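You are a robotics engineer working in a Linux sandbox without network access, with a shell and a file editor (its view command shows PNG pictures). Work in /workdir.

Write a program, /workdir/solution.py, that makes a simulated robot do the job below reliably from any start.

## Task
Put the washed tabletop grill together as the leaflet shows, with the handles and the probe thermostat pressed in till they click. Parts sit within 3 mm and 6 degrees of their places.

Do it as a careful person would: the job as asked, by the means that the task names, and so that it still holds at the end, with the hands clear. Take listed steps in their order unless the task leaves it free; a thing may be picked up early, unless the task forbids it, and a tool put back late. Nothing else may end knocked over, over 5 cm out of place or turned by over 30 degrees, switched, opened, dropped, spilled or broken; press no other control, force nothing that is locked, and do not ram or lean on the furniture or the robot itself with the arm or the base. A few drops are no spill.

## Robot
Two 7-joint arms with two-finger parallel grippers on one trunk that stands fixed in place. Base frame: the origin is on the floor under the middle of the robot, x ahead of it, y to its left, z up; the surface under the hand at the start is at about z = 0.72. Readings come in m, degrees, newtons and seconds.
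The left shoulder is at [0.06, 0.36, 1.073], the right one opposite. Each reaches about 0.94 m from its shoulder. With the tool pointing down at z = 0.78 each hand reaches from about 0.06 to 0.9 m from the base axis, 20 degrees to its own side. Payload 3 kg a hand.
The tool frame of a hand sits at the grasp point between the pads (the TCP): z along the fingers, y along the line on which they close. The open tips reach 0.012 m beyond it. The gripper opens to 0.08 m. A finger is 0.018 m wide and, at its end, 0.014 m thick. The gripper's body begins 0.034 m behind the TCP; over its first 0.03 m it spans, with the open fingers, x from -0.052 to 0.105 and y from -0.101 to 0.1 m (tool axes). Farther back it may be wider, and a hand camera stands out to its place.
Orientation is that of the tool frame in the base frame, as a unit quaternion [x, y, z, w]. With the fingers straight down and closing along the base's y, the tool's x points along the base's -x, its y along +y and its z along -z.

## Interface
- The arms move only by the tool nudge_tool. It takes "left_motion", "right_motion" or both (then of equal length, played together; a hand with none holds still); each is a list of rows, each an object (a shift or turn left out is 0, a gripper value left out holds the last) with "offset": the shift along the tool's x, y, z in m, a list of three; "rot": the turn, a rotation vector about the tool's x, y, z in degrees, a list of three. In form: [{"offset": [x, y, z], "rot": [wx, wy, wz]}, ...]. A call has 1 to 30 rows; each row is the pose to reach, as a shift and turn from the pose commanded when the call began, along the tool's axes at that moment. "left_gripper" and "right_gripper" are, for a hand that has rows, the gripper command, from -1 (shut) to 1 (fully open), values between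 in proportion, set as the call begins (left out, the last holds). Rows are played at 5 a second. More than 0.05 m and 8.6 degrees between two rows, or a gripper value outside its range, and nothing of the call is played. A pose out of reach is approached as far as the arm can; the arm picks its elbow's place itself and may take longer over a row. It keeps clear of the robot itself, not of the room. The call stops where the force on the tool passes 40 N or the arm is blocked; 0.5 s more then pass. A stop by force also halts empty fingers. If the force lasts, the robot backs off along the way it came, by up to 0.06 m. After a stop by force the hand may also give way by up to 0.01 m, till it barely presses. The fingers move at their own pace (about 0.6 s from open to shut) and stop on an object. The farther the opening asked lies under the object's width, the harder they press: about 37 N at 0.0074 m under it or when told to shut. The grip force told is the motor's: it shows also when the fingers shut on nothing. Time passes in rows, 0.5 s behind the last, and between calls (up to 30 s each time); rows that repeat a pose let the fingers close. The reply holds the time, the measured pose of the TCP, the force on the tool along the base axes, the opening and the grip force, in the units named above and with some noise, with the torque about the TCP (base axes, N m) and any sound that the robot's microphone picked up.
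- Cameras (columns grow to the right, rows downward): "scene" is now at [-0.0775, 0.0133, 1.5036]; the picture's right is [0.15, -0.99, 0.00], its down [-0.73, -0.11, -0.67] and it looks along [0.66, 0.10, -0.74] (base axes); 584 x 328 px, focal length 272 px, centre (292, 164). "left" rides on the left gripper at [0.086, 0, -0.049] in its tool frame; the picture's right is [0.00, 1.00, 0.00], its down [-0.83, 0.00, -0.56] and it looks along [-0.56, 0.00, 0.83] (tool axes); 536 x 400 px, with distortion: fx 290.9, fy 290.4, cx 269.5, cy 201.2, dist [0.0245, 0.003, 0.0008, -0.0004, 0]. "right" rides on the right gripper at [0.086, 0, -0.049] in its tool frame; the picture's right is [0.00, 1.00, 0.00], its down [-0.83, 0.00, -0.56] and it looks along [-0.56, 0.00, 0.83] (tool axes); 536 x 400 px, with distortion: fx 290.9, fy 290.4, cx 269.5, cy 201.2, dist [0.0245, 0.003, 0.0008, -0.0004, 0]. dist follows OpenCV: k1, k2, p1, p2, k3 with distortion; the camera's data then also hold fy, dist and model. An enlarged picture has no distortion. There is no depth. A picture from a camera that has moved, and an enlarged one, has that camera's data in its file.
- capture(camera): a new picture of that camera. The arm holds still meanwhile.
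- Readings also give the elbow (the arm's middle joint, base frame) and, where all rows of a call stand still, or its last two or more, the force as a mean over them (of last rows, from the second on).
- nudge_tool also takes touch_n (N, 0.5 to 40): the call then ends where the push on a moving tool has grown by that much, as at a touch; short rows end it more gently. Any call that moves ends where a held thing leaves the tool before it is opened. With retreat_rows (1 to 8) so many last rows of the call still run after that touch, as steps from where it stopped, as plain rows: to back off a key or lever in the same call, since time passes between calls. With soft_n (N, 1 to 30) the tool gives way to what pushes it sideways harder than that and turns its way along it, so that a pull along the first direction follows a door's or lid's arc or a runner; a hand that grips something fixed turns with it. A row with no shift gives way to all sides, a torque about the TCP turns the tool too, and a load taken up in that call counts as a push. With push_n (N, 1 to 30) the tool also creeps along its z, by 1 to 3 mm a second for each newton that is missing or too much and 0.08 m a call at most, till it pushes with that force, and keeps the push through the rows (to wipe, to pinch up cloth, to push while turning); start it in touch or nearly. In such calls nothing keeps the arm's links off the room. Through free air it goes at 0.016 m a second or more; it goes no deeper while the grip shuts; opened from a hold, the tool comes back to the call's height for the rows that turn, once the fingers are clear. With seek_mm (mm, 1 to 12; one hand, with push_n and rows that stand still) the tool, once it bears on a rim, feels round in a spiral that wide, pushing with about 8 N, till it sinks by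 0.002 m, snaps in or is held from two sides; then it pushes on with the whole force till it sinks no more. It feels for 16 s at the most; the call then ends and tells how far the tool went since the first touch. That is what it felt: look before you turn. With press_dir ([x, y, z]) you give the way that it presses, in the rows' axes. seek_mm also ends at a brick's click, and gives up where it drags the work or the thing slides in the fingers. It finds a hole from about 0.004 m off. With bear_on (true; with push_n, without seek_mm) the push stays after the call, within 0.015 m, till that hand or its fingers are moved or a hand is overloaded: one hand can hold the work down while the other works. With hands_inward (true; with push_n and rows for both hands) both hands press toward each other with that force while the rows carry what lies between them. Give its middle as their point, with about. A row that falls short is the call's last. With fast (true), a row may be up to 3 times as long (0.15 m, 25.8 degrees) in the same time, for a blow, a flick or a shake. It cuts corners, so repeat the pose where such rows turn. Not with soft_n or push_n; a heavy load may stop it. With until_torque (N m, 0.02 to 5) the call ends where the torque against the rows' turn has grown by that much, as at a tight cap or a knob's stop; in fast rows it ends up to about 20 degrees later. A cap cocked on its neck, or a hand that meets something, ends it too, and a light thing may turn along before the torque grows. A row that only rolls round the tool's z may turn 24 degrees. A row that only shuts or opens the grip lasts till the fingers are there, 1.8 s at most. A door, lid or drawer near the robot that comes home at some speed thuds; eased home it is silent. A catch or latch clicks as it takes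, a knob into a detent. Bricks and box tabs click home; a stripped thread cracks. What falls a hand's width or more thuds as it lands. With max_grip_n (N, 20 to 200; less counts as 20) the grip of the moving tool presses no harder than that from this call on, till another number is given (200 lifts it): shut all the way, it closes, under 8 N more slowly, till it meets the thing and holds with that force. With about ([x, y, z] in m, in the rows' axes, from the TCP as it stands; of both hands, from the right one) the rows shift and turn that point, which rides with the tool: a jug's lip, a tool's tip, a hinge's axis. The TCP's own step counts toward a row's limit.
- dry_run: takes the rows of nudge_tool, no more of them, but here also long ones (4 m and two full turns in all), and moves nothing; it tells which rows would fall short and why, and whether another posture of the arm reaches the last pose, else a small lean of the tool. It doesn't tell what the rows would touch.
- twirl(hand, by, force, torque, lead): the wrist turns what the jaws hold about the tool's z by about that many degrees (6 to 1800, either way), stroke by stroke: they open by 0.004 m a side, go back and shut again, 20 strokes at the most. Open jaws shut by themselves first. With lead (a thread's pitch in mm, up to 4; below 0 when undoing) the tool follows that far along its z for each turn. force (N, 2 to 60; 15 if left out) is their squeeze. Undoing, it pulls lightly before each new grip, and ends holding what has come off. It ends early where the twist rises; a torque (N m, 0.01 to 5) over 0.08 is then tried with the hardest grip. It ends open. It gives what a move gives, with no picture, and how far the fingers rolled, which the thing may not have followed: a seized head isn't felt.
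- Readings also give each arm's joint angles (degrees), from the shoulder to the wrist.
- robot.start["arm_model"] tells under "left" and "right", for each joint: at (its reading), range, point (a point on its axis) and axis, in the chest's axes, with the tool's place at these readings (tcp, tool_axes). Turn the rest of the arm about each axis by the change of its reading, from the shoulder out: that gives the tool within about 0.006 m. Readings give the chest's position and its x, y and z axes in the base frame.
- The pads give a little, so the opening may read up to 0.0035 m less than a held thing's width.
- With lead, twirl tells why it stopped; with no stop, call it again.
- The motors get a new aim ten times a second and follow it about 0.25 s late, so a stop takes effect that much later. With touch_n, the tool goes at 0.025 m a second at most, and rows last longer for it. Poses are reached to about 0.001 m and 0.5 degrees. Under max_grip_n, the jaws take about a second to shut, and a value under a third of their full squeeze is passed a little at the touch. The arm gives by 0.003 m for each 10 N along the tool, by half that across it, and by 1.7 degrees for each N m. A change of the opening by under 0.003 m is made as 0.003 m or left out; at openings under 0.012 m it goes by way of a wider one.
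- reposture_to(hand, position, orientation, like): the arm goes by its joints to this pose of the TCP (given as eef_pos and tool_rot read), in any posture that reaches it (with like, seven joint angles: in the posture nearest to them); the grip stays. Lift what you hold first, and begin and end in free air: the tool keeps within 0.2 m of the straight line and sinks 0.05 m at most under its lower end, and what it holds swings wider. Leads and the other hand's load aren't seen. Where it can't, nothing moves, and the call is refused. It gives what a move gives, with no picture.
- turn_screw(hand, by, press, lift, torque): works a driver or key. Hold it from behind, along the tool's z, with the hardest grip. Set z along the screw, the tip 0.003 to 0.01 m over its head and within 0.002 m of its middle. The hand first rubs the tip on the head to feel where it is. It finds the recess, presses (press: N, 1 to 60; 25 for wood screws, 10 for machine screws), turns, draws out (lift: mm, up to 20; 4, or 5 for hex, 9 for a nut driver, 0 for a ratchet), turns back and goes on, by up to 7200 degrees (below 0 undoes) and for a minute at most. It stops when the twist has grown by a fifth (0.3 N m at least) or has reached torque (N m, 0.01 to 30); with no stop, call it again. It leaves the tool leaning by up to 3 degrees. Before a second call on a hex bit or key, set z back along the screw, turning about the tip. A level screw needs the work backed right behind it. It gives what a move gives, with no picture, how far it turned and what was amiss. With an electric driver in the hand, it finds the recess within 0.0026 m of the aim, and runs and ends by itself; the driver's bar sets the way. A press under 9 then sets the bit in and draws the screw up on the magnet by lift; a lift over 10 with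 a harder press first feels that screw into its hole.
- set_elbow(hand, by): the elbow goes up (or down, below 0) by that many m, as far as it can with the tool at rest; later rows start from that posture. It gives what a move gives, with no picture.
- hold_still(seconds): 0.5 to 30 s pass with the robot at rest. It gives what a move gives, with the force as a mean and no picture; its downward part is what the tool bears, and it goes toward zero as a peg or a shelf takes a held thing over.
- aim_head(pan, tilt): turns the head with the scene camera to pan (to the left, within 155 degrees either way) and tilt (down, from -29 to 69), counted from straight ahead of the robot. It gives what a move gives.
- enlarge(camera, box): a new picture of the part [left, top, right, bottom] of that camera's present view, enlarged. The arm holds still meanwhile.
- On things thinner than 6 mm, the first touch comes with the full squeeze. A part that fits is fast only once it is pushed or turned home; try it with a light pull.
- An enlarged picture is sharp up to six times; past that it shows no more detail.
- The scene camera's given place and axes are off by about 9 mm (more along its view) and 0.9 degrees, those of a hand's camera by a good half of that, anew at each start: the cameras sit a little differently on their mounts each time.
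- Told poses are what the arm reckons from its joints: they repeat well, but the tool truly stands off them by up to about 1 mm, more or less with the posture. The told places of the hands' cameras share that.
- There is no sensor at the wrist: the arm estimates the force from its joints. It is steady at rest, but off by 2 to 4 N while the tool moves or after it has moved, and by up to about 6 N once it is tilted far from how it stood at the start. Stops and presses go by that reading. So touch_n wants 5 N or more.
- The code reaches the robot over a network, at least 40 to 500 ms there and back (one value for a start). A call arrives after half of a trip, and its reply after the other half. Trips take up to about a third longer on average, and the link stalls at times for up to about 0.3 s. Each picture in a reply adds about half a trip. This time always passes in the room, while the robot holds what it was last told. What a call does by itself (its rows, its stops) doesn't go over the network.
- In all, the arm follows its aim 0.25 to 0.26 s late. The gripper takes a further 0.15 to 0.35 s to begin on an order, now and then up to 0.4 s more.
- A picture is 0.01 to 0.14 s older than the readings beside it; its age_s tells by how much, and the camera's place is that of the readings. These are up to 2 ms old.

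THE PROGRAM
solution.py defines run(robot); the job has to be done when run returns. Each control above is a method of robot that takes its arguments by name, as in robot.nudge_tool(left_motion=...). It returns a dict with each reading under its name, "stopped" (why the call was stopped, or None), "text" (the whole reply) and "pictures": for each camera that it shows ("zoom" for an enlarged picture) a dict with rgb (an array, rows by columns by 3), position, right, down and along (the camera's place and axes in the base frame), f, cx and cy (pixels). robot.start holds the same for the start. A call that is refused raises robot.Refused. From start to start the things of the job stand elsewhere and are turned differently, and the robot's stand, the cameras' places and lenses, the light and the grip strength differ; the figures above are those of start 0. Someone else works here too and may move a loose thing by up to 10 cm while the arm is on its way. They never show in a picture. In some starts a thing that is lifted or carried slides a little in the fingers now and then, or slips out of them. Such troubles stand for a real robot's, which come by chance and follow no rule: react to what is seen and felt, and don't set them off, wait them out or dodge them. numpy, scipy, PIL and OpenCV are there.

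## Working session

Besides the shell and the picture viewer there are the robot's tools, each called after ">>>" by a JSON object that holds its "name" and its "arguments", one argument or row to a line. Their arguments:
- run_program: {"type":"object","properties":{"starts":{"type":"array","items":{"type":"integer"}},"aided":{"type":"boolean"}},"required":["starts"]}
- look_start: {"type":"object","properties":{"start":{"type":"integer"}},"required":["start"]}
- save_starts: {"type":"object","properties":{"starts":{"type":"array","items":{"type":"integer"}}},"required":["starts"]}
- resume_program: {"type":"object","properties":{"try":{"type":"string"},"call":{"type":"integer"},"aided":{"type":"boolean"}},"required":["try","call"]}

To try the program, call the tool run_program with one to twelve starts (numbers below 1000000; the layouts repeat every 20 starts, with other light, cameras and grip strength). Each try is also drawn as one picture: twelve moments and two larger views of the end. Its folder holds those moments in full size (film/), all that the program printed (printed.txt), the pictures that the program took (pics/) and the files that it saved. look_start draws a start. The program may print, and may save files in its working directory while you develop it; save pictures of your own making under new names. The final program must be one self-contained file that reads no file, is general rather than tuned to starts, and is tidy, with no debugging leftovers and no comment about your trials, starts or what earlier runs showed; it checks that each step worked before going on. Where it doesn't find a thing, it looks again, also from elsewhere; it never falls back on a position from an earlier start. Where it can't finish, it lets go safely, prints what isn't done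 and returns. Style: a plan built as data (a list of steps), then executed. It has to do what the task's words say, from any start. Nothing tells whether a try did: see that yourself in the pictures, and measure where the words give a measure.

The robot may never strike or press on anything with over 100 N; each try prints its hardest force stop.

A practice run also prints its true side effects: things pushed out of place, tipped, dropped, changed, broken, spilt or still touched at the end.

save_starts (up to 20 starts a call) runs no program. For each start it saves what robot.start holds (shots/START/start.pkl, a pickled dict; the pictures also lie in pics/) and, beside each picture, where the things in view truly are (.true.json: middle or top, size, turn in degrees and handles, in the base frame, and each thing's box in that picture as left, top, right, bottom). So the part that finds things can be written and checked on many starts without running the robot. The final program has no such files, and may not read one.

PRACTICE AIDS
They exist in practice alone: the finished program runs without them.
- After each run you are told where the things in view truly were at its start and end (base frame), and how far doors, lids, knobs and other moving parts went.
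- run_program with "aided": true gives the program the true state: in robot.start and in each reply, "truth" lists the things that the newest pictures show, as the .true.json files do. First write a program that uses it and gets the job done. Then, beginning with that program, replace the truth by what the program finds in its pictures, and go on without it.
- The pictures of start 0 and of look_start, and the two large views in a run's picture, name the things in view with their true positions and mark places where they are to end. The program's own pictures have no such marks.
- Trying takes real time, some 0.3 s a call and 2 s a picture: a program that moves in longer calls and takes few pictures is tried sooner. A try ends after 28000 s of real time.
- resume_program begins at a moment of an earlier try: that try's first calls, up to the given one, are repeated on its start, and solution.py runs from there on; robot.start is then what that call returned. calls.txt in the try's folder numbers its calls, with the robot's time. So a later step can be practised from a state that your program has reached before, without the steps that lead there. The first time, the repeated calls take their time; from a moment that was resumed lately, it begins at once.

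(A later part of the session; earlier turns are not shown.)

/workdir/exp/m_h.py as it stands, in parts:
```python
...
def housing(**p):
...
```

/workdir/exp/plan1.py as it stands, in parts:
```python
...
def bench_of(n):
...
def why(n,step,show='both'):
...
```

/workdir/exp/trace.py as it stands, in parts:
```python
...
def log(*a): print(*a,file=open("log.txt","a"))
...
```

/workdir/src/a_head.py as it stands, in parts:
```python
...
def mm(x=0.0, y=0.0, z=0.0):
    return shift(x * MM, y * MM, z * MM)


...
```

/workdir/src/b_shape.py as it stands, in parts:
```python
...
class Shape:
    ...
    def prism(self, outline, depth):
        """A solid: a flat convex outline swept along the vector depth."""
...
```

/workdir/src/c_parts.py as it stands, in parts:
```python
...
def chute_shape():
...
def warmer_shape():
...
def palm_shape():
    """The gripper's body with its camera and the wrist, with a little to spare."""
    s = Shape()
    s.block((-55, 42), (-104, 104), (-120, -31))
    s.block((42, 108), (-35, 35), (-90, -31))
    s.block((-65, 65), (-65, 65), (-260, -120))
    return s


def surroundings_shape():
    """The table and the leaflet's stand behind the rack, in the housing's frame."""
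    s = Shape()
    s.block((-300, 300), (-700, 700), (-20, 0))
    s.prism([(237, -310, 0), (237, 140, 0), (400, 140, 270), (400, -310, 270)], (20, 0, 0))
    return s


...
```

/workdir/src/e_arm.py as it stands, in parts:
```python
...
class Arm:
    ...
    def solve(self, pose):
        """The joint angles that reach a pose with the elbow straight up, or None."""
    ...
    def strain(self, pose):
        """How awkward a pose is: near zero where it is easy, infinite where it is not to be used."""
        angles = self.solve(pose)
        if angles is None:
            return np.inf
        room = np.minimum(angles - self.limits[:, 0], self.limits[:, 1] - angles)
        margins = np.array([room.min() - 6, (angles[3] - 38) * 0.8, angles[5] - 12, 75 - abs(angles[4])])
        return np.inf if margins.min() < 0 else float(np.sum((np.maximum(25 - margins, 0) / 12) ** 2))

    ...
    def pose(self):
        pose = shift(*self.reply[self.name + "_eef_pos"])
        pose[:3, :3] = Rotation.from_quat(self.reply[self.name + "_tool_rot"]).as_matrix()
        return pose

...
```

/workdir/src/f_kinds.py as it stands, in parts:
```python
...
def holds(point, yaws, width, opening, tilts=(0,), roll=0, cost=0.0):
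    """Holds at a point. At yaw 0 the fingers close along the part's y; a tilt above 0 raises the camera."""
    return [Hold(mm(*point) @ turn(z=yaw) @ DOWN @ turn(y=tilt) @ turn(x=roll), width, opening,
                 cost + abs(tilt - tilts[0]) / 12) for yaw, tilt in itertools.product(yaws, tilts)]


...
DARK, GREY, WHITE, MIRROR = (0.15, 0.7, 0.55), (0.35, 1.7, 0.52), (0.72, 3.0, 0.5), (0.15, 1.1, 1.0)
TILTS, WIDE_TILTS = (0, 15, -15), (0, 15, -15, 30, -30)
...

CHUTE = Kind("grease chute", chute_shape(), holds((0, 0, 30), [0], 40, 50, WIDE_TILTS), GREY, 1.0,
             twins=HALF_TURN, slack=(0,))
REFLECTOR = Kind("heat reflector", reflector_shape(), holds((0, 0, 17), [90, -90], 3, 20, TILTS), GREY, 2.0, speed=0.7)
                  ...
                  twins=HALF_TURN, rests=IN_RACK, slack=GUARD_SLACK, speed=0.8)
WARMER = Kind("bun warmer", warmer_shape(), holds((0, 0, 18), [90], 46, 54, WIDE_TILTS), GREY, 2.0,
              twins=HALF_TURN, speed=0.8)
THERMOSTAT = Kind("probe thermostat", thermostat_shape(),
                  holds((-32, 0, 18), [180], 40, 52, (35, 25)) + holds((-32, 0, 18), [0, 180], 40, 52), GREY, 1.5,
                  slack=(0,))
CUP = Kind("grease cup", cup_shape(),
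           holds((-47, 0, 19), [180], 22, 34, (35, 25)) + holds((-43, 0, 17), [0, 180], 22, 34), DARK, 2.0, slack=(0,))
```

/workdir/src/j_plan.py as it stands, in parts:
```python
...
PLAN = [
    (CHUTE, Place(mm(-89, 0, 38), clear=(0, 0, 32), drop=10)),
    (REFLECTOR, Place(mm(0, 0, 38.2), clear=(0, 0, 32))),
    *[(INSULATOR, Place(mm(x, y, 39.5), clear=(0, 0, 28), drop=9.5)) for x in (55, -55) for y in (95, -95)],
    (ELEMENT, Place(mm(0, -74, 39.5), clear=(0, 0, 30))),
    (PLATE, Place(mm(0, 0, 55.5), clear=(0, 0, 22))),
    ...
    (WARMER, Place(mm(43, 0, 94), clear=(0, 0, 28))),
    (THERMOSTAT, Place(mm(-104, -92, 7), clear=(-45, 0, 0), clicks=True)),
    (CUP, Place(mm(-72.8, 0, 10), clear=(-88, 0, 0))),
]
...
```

```bash
cd /workdir; python3 - <<'E'
s=open('src/c_parts.py').read()
s=s.replace("s.prism([(237, -310, 0), (237, 140, 0), (400, 140, 270), (400, -310, 270)], (20, 0, 0))","s.prism([(237, -310, 0), (400, -310, 270), (400, -310, 0)], (0, 450, 0))")
s=s.replace("(-55, 42), (-104, 104), (-120, -31)","(-53, 40), (-102, 102), (-120, -33)").replace("(42, 108), (-35, 35), (-90, -31)","(40, 106), (-35, 35), (-90, -33)")
open('src/c_parts.py','w').write(s)
s=open('src/f_kinds.py').read()
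s=s.replace("""holds((0, 0, 30), [0], 40, 50, WIDE_TILTS), GREY, 1.0,
             twins""","""
             holds((0, 0, 30), [90], 18, 28, WIDE_TILTS) + holds((0, 0, 30), [0], 40, 48, WIDE_TILTS, cost=1), GREY, 1.0,
             twins""").replace("chute_shape(), \n","chute_shape(),\n")
s=s.replace("""holds((0, 0, 18), [90], 46, 54, WIDE_TILTS), GREY, 2.0,
              twins""","""
              holds((0, 0, 18), [90], 46, 54, WIDE_TILTS) + holds((0, 45, 18), [90, -90], 46, 54, WIDE_TILTS, cost=2)
              + holds((0, 85, 18), [90, -90], 46, 54, WIDE_TILTS, cost=5), GREY, 2.0, twins""").replace("warmer_shape(), \n","warmer_shape(),\n")
s=s.replace("holds((-32, 0, 18), [180], 40, 52, (35, 25)) + holds((-32, 0, 18), [0, 180], 40, 52)","holds((-48, 0, 24), [0], 40, 52, (0, -12)) + holds((-32, 0, 20), [180], 40, 52, (25, 0))")
s=s.replace("holds((-47, 0, 19), [180], 22, 34, (35, 25)) + holds((-43, 0, 17), [0, 180], 22, 34), DARK","holds((-46, 0, 20), [180], 22, 34, (28, 35)) + holds((-46, 0, 21), [0], 22, 34, [-25])\n           + holds((-43, 0, 19), [0, 180], 22, 34), DARK")
open('src/f_kinds.py','w').write(s)
s=open('src/j_plan.py').read()
a=s.index("    (THERMOSTAT, Place"); b=s.index("    (CUP, Place"); c=s.index("]\n\n\ndef run")
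s=s[:a]+s[b:c]+s[a:b]+s[c:]
open('src/j_plan.py','w').write(s)
E
OMP_NUM_THREADS=1 ./py - <<'E'
from exp.plan1 import *
for n in(5,13,0,19):
    job=bench_of(n); B=job.bench
    for a in job.arms:
        for i in(0,2):
          for back in(0,-88):
            t=B.housing@mm(back)@PLAN[14][1].pose@CUP.holds[i].pose; q=a.solve(t); print(n,a.name,i,back,None if q is None else q.round(),end=' | ')
        print()
print(job.left.limits.tolist())
E
```

```text
5 left 0 0 [  39.   27.    0.  138. -112.   19.  -31.] | 5 left 0 -88 [  50.   22.    0.  147. -111.   23.  -21.] | 5 left 2 0 [  38.   27.    0.  138. -108.   16. -216.] | 5 left 2 -88 [  48.   22.    0.  147. -109.   19. -205.] | 
5 right 0 0 [ 51.  34.   0. 125. -83.  22. -50.] | 5 right 0 -88 [ 60.  30.   0. 132. -84.  24. -40.] | 5 right 2 0 [ 50.  34.   0. 125. -78.  19. 124.] | 5 right 2 -88 [  59.   30.    0.  133.  -80.   22. -225.] | 
13 left 0 0 [  36.   35.    0.  164.   23.  -45. -164.] | 13 left 0 -88 [  31.   16.    0.  161. -146.   26.   -3.] | 13 left 2 0 [ 35.  33.   0. 164.  23. -39.  15.] | 13 left 2 -88 [  30.   16.    0.  160. -146.   22. -185.] | 
13 right 0 0 [ 62.  47.   0. 101. -56.  30. -69.] | 13 right 0 -88 [ 69.  43.   0. 108. -57.  31. -60.] | 13 right 2 0 [ 61.  47.   0. 101. -50.  29. 105.] | 13 right 2 -88 [ 69.  42.   0. 109. -52.  30. 115.] | 
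0 left 0 0 [  19.   35.    0.  153.   15.  -36. -175.] | 0 left 0 -88 [  24.   36.    0.  165.   15.  -48. -169.] | 0 left 2 0 [ 18.  33.   0. 153.  15. -31.   4.] | 0 left 2 -88 [ 23.  33.   0. 165.  14. -43.  11.] | 
0 right 0 0 [ 58.  60.   0.  77. -44.  35. -88.] | 0 right 0 -88 [ 64.  53.   0.  89. -48.  34. -77.] | 0 right 2 0 [ 57.  60.   0.  77. -38.  35.  87.] | 0 right 2 -88 [ 63.  53.   0.  89. -43.  34.  99.] | 
19 left 0 0 [ 27.  37.   0. 119. -99.  13. -57.] | 19 left 0 -88 [  34.   31.    0.  131. -109.   16.  -40.] | 19 left 2 0 [ 26.  37.   0. 120. -89.  11. 114.] | 19 left 2 -88 [  32.   31.    0.  131. -103.   13.  133.] | 
19 right 0 0 [ 40.  44.   0. 108. -71.  18. -73.] | 19 right 0 -88 [ 46.  38.   0. 118. -80.  20. -58.] | 19 right 2 0 [ 39.  44.   0. 108. -63.  18.  98.] | 19 right 2 -88 [ 45.  38.   0. 119. -73.  18. 115.] | 
[[-164.0, 164.0], [-99.0, 99.0], [-164.0, 164.0], [6.0, 174.0], [-164.0, 164.0], [-33.0, 179.0], [-209.0, 119.0]]
```

```bash
cd /workdir; sed -i 's/75 - abs(angles\[4\])/(115 - abs(angles[4])) * 0.6/' src/e_arm.py; OMP_NUM_THREADS=1 timeout 575 ./py exp/plan1.py "range(20)"
```

```text
 0 chu:r0(7) ref:l3(5) ins:l0(5) ins:l0(5) ins:l1(6) ins:r0(5) ele:r0s-6(7) pla:l0(6) han:l0(5) han:r0(4) gua:l0s-4(5) gua:l0s-4(5) gua:l0(4) war:l22(12) cup:r0(17) the:r0(11) 28s
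 1 chu:r0(6) ref:l3(5) ins:l0(5) ins:l0(5) ins:l1(6) ins:l2(6) ele:r0s-6(5) pla:l0(6) han:l0(5) han:r0(4) gua:l0s-4(5) gua:l0s-4(5) gua:l0(4) war:r2(6) cup:(inf) the:r0(15) 29s
 2 chu:l0(7) ref:l3(4) ins:l0(5) ins:l0(5) ins:l1(6) ins:(inf) ele:(inf) pla:l0(6) han:l0(4) han:r0(4) gua:l0s-4(5) gua:l0s-4(5) gua:l0s-8(7) war:l16(11) cup:r0(16) the:r0(10) 33s
 3 chu:r0(7) ref:l3(5) ins:l0(5) ins:r0(5) ins:l1(6) ins:l2(6) ele:r0(4) pla:l0(6) han:l0(6) han:r0(5) gua:l0s-4(5) gua:l0s-4(5) gua:l0s-4(6) war:r2(6) cup:r1(7) the:l0(14) 27s
 4 chu:r3(8) ref:l3(6) ins:l0(6) ins:l0(5) ins:l1(6) ins:(inf) ele:r0s-6(5) pla:l0(6) han:l0(6) han:r0(6) gua:l0s-4(6) gua:l0s-4(5) gua:l0s-4(5) war:r2(6) cup:r1(6) the:l2(16) 41s
 5 chu:r3(10) ref:l4(7) ins:l0(6) ins:l0(5) ins:l1(6) ins:l0(6) ele:r0(6) pla:l0(6) han:r1(6) han:r1(7) gua:r3s4(5) gua:l0s-4(5) gua:l0(4) war:r1(7) cup:(inf) the:l2(11) 32s
 6 chu:l1(8) ref:l3(7) ins:l0(6) ins:l0(6) ins:l1(7) ins:(inf) ele:r0s-6(5) pla:l0(6) han:l1(6) han:l0(4) gua:l0s-4(6) gua:l0s-4(5) gua:l0s-4(5) war:r2(6) cup:r0(5) the:r2(15) 37s
 7 chu:l1(7) ref:l3(6) ins:l0(6) ins:l0(5) ins:r0(6) ins:l1(6) ele:r0s-6(5) pla:l0(6) han:l1(6) han:l0(5) gua:l0s-4(6) gua:l0s-4(5) gua:l0s-4(5) war:r2(6) cup:(inf) the:r2(20) 31s
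 8 chu:r0(7) ref:l4(7) ins:l0(6) ins:l0(6) ins:l1(7) ins:(inf) ele:l1s11(16) pla:l0(6) han:l1(6) han:r0(4) gua:l0(6) gua:l0(4) gua:l0s-4(5) war:l0(5) cup:(inf) the:r2(11) 36s
 9 chu:l1(8) ref:l3(7) ins:l0(6) ins:l0(5) ins:l1(6) ins:r0(6) ele:r0s-6(5) pla:l0(6) han:l1(6) han:l0(4) gua:l0s-4(6) gua:l0s-4(5) gua:l0s-4(5) war:r2(6) cup:(inf) the:r2(15) 29s
10 chu:r0(5) ref:l3(4) ins:l0(5) ins:l0(5) ins:l1(6) ins:r0(6) ele:r1(12) pla:l0(6) han:l0(6) han:r0(4) gua:l0s-4(7) gua:l0s-8(13) gua:l2s-12(12) war:r12(9) cup:r2(11) the:r0(12) 24s
11 chu:r0(5) ref:l3(4) ins:l2(8) ins:r0(5) ins:r1(8) ins:(inf) ele:r0(6) pla:l0(6) han:r0+l0(8) han:r0(4) gua:l0s-8(10) gua:(inf) gua:l2s-16(19) war:r2(6) cup:(inf) the:l0(12) 43s
12 chu:r0(6) ref:l3(5) ins:l0(5) ins:l0(6) ins:l1(6) ins:(inf) ele:r0s-6(5) pla:l0(6) han:l0(8) han:r0(4) gua:l0s-4(5) gua:l0s-4(5) gua:l0s-4(5) war:r2(6) cup:(inf) the:l0(14) 39s
13 chu:r1(7) ref:l4(8) ins:l1(7) ins:r1(6) ins:l1(6) ins:r0(7) ele:r0s-6(5) pla:(inf) han:l1(6) han:l0(5) gua:l1s4(7) gua:l0(6) gua:l0s-4(5) war:r2(7) cup:(inf) the:r2(14) 28s
14 chu:r1(7) ref:l3(4) ins:l1(6) ins:r0(5) ins:l1(6) ins:r1(6) ele:r0s-6(5) pla:l0(6) han:r0+l0(8) han:r0(4) gua:l0s-4(7) gua:l0s-8(13) gua:l2s-12(12) war:r2(7) cup:(inf) the:l0(12) 23s
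15 chu:l0(7) ref:l3s-6(6) ins:l0(5) ins:l0(5) ins:l1(6) ins:r0(5) ele:(inf) pla:l0(6) han:l0(4) han:r0(4) gua:l0s-4(5) gua:l0s-4(5) gua:l0s-4(6) war:r18s6(35) cup:(inf) the:r0(10) 26s
16 chu:r0(5) ref:l3(4) ins:l0(5) ins:l0(6) ins:l1(6) ins:(inf) ele:r0s-6(5) pla:l0(6) han:l0(7) han:r0(4) gua:l0s-4(6) gua:l0s-8(9) gua:l2s-8(10) war:r12(9) cup:r0(6) the:r0(12) 43s
17 chu:l1(8) ref:l4s6(8) ins:l1(7) ins:r1(6) ins:l1(6) ins:l1(7) ele:r0(5) pla:l0(6) han:l1(6) han:l0(5) gua:l1s4(7) gua:l0s-4(6) gua:l0s-4(6) war:l0(7) cup:(inf) the:r2(14) 32s
18 chu:r3(8) ref:l3(5) ins:l0(6) ins:l0(5) ins:l1(6) none ele:r0s-6(5) pla:l0(6) han:r0(5) han:r1(6) gua:r3s4(5) gua:l0s-4(5) gua:l0(4) war:r1(6) cup:l0(16) the:l2(12) 20s
19 chu:r0(5) ref:l3(4) ins:l2(7) ins:r0(5) ins:r0(6) ins:r1(6) ele:r0(5) pla:l0(9) han:r0+l0(8) han:r0(4) gua:l0s-8(10) gua:(inf) gua:l2s-16(17) war:r0(5) cup:r0(8) the:l0(10) 25s
```

```bash
cd /workdir; ./mk
```

```text
(no output)
```

>>> {"name": "run_program", "arguments": {
  "starts": [0,3,10]
}}

```text
start 0: the program ran to its end; ended at 962 s after 480 calls; force stops 0; side effects: tg thermostat is still touched; picture: runs/010_start0/film.png
truly, at the start (base frame, m): grill housing middle [0.615, 0.265, 0.751], turned -90.0 degrees; cooking plate middle [0.516, 0.624, 0.739], turned -91.0 degrees; heat reflector middle [0.695, 0.62, 0.735], turned -91.0 degrees; insulator middle [0.482, 0.105, 0.733], turned -153.0 degrees; insulator middle [0.6, 0.007, 0.739], turned -90.0 degrees; insulator middle [0.6, -0.036, 0.739], turned -90.0 degrees; insulator middle [0.6, -0.079, 0.739], turned -90.0 degrees; heating element middle [0.736, -0.036, 0.737], turned -90.0 degrees; grease chute middle [0.6, -0.128, 0.739], turned -90.0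 degrees; grease cup middle [0.504, -0.075, 0.739], turned -90.0 degrees; bun warmer middle [0.685, -0.242, 0.733], turned 174.0 degrees; long splash guard middle [0.802, 0.269, 0.759], turned -96.0 degrees; sloped splash guard middle [0.777, 0.272, 0.759], turned -96.0 degrees; sloped splash guard middle [0.752, 0.274, 0.759], turned -96.0 degrees; carrying handle middle [0.655, 0.018, 0.751], turned 0.0 degrees; carrying handle middle [0.655, -0.092, 0.751], turned 0.0 degrees
truly, at the end (base frame, m): grill housing middle [0.615, 0.27, 0.751], turned -92.0 degrees; cooking plate middle [0.619, 0.274, 0.79], turned -92.0 degrees; heat reflector middle [0.615, 0.269, 0.767], turned -92.0 degrees; insulator middle [0.558, 0.177, 0.773], turned -10.0 degrees; heating element middle [0.615, 0.269, 0.771], turned -91.0 degrees; grease cup middle [0.462, 0.265, 0.733], turned -91.0 degrees; bun warmer middle [0.656, 0.277, 0.83], turned 89.0 degrees; long splash guard middle [0.704, 0.268, 0.799], turned -92.0 degrees; sloped splash guard middle [0.617, 0.144, 0.799], turned -2.0 degrees; sloped splash guard middle [0.623, 0.402, 0.799], turned -2.0 degrees; carrying handle middle [0.619, 0.423, 0.782], turned 89.0 degrees; probe thermostat middle [0.489, 0.198, 0.779], turned -99.0 degrees; fittings drying board middle [0.615, -0.07, 0.729], turned -90.0 degrees; splash guard holder middle [0.781, 0.272, 0.729], turned -95.0 degrees; plate drying board middle [0.599, 0.622, 0.723], turned -91.0 degrees
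EXC Trouble('the probe thermostat cannot be made out in the fingers')

start 3: the program ran to its end; ended at 516 s after 231 calls; force stops 0; side effects: none; picture: runs/010_start3/film.png
truly, at the start (base frame, m): grill housing middle [0.615, 0.115, 0.751], turned -90.0 degrees; cooking plate middle [0.519, 0.454, 0.739], turned -84.0 degrees; heat reflector middle [0.705, 0.498, 0.735], turned 84.0 degrees; insulator middle [0.695, -0.191, 0.739], turned -42.0 degrees; insulator middle [0.553, -0.222, 0.739], turned -91.0 degrees; insulator middle [0.614, -0.104, 0.739], turned 158.0 degrees; insulator middle [0.6, -0.229, 0.739], turned -90.0 degrees; heating element middle [0.791, -0.18, 0.734], turned -95.0 degrees; grease chute middle [0.6, -0.278, 0.739], turned -90.0 degrees; grease cup middle [0.481, -0.236, 0.739], turned -5.0 degrees; bun warmer middle [0.587, -0.401, 0.733], turned -19.0 degrees; long splash guard middle [0.807, 0.081, 0.759], turned -94.0 degrees; sloped splash guard middle [0.782, 0.083, 0.759], turned -94.0 degrees; sloped splash guard middle [0.757, 0.084, 0.759], turned -94.0 degrees; carrying handle middle [0.655, -0.132, 0.751], turned 0.0 degrees; carrying handle middle [0.655, -0.242, 0.751], turned 0.0 degrees
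truly, at the end (base frame, m): grill housing middle [0.615, 0.115, 0.751], turned -90.0 degrees; cooking plate middle [0.519, 0.454, 0.739], turned -84.0 degrees; heat reflector middle [0.616, 0.116, 0.767], turned -90.0 degrees; insulator middle [0.67, 0.21, 0.773], turned -160.0 degrees; heating element middle [0.781, -0.2, 0.737], turned -100.0 degrees; grease chute middle [0.525, 0.114, 0.771], turned -90.0 degrees; grease cup middle [0.481, -0.236, 0.739], turned -5.0 degrees; bun warmer middle [0.587, -0.401, 0.733], turned -19.0 degrees; long splash guard middle [0.807, 0.081, 0.759], turned -94.0 degrees; sloped splash guard middle [0.782, 0.083, 0.759], turned -94.0 degrees; sloped splash guard middle [0.757, 0.084, 0.759], turned -94.0 degrees; carrying handle middle [0.655, -0.132, 0.751], turned 0.0 degrees; carrying handle middle [0.655, -0.242, 0.751], turned 0.0 degrees; probe thermostat middle [0.508, -0.12, 0.743], turned -90.0 degrees; fittings drying board middle [0.615, -0.22, 0.729], turned -90.0 degrees; tabletop grill leaflet middle [0.96, 0.047, 0.853], turned -88.0 degrees
EXC Trouble('stopped in row 4 (right hand): the held thing left the tool; the commanded pose is now the measured one')

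start 10: the program ran to its end; ended at 791 s after 429 calls; force stops 0; side effects: none; picture: runs/010_start10/film.png
truly, at the start (base frame, m): grill housing middle [0.665, 0.165, 0.751], turned -90.0 degrees; cooking plate middle [0.595, 0.54, 0.739], turned -90.0 degrees; heat reflector middle [0.774, 0.539, 0.735], turned -90.0 degrees; insulator middle [0.65, -0.05, 0.739], turned -90.0 degrees; insulator middle [0.65, -0.093, 0.739], turned -90.0 degrees; insulator middle [0.665, -0.136, 0.739], turned -14.0 degrees; insulator middle [0.65, -0.179, 0.739], turned -90.0 degrees; heating element middle [0.832, -0.197, 0.734], turned -175.0 degrees; grease chute middle [0.65, -0.228, 0.739], turned -90.0 degrees; grease cup middle [0.533, -0.177, 0.739], turned 132.0 degrees; bun warmer middle [0.698, -0.337, 0.733], turned 156.0 degrees; long splash guard middle [0.861, 0.119, 0.759], turned -90.0 degrees; sloped splash guard middle [0.836, 0.119, 0.759], turned -90.0 degrees; sloped splash guard middle [0.811, 0.119, 0.759], turned -90.0 degrees; carrying handle middle [0.705, -0.082, 0.751], turned 0.0 degrees; carrying handle middle [0.705, -0.192, 0.751], turned 0.0 degrees
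truly, at the end (base frame, m): grill housing middle [0.665, 0.165, 0.751], turned -90.0 degrees; cooking plate middle [0.664, 0.164, 0.79], turned -90.0 degrees; heat reflector middle [0.665, 0.164, 0.767], turned -90.0 degrees; insulator middle [0.72, 0.26, 0.773], turned -93.0 degrees; insulator middle [0.72, 0.07, 0.773], turned -161.0 degrees; insulator middle [0.61, 0.259, 0.773], turned 116.0 degrees; heating element middle [0.666, 0.165, 0.771], turned -89.0 degrees; grease chute middle [0.577, 0.166, 0.771], turned -90.0 degrees; grease cup middle [0.533, -0.177, 0.739], turned 132.0 degrees; bun warmer middle [0.709, 0.167, 0.826], turned 90.0 degrees; long splash guard middle [0.757, 0.164, 0.799], turned -90.0 degrees; sloped splash guard middle [0.669, 0.036, 0.799], turned 0.0 degrees; sloped splash guard middle [0.671, 0.296, 0.799], turned 0.0 degrees; carrying handle middle [0.665, 0.318, 0.782], turned -90.0 degrees; carrying handle middle [0.665, 0.012, 0.782], turned 90.0 degrees; probe thermostat middle [0.557, -0.07, 0.743], turned -90.0 degrees
EXC Trouble('no hand can bring the grease cup to its place')
```

```bash
cd /workdir && ls && wc -l src/*.py && ls runs | tail -8 && cat mk
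```

```text
dev.py
exp
mk
mont.py
pics
py
rect.py
runs
shots
solution.py
src
start0
tmp
   96 src/a_head.py
  141 src/b_shape.py
  194 src/c_parts.py
  262 src/d_vision.py
  234 src/e_arm.py
   68 src/f_kinds.py
   88 src/g_bench.py
   76 src/h_planning.py
  279 src/i_job.py
   32 src/j_plan.py
 1470 total
009_start25
009_start26
009_start27
009_start28
009_start29
010_start0
010_start10
010_start3
#!/bin/bash
# ./mk [extra.py...]  -> traced build;  R=runs/dir:step ./mk -> resume build
cd /workdir; cat src/[a-y]_*.py exp/trace.py "$@" > solution.py
if [ -n "$R" ]; then python3 - <<'P' >> solution.py
import os,pickle,base64,re,sys
d,step=os.environ['R'].split(':'); st=pickle.load(open('%s/state%02d.pkl'%(d,int(step)),'rb')); st['step']=int(step)
st['call']=int(re.search(r'^STEP %s .* call (\d+)'%step,open(d+'/log.txt').read(),re.M).group(1)); print('call',st['call'],file=sys.stderr)
print('RESUME=%r'%base64.b64encode(pickle.dumps(st)).decode())
P
fi
```

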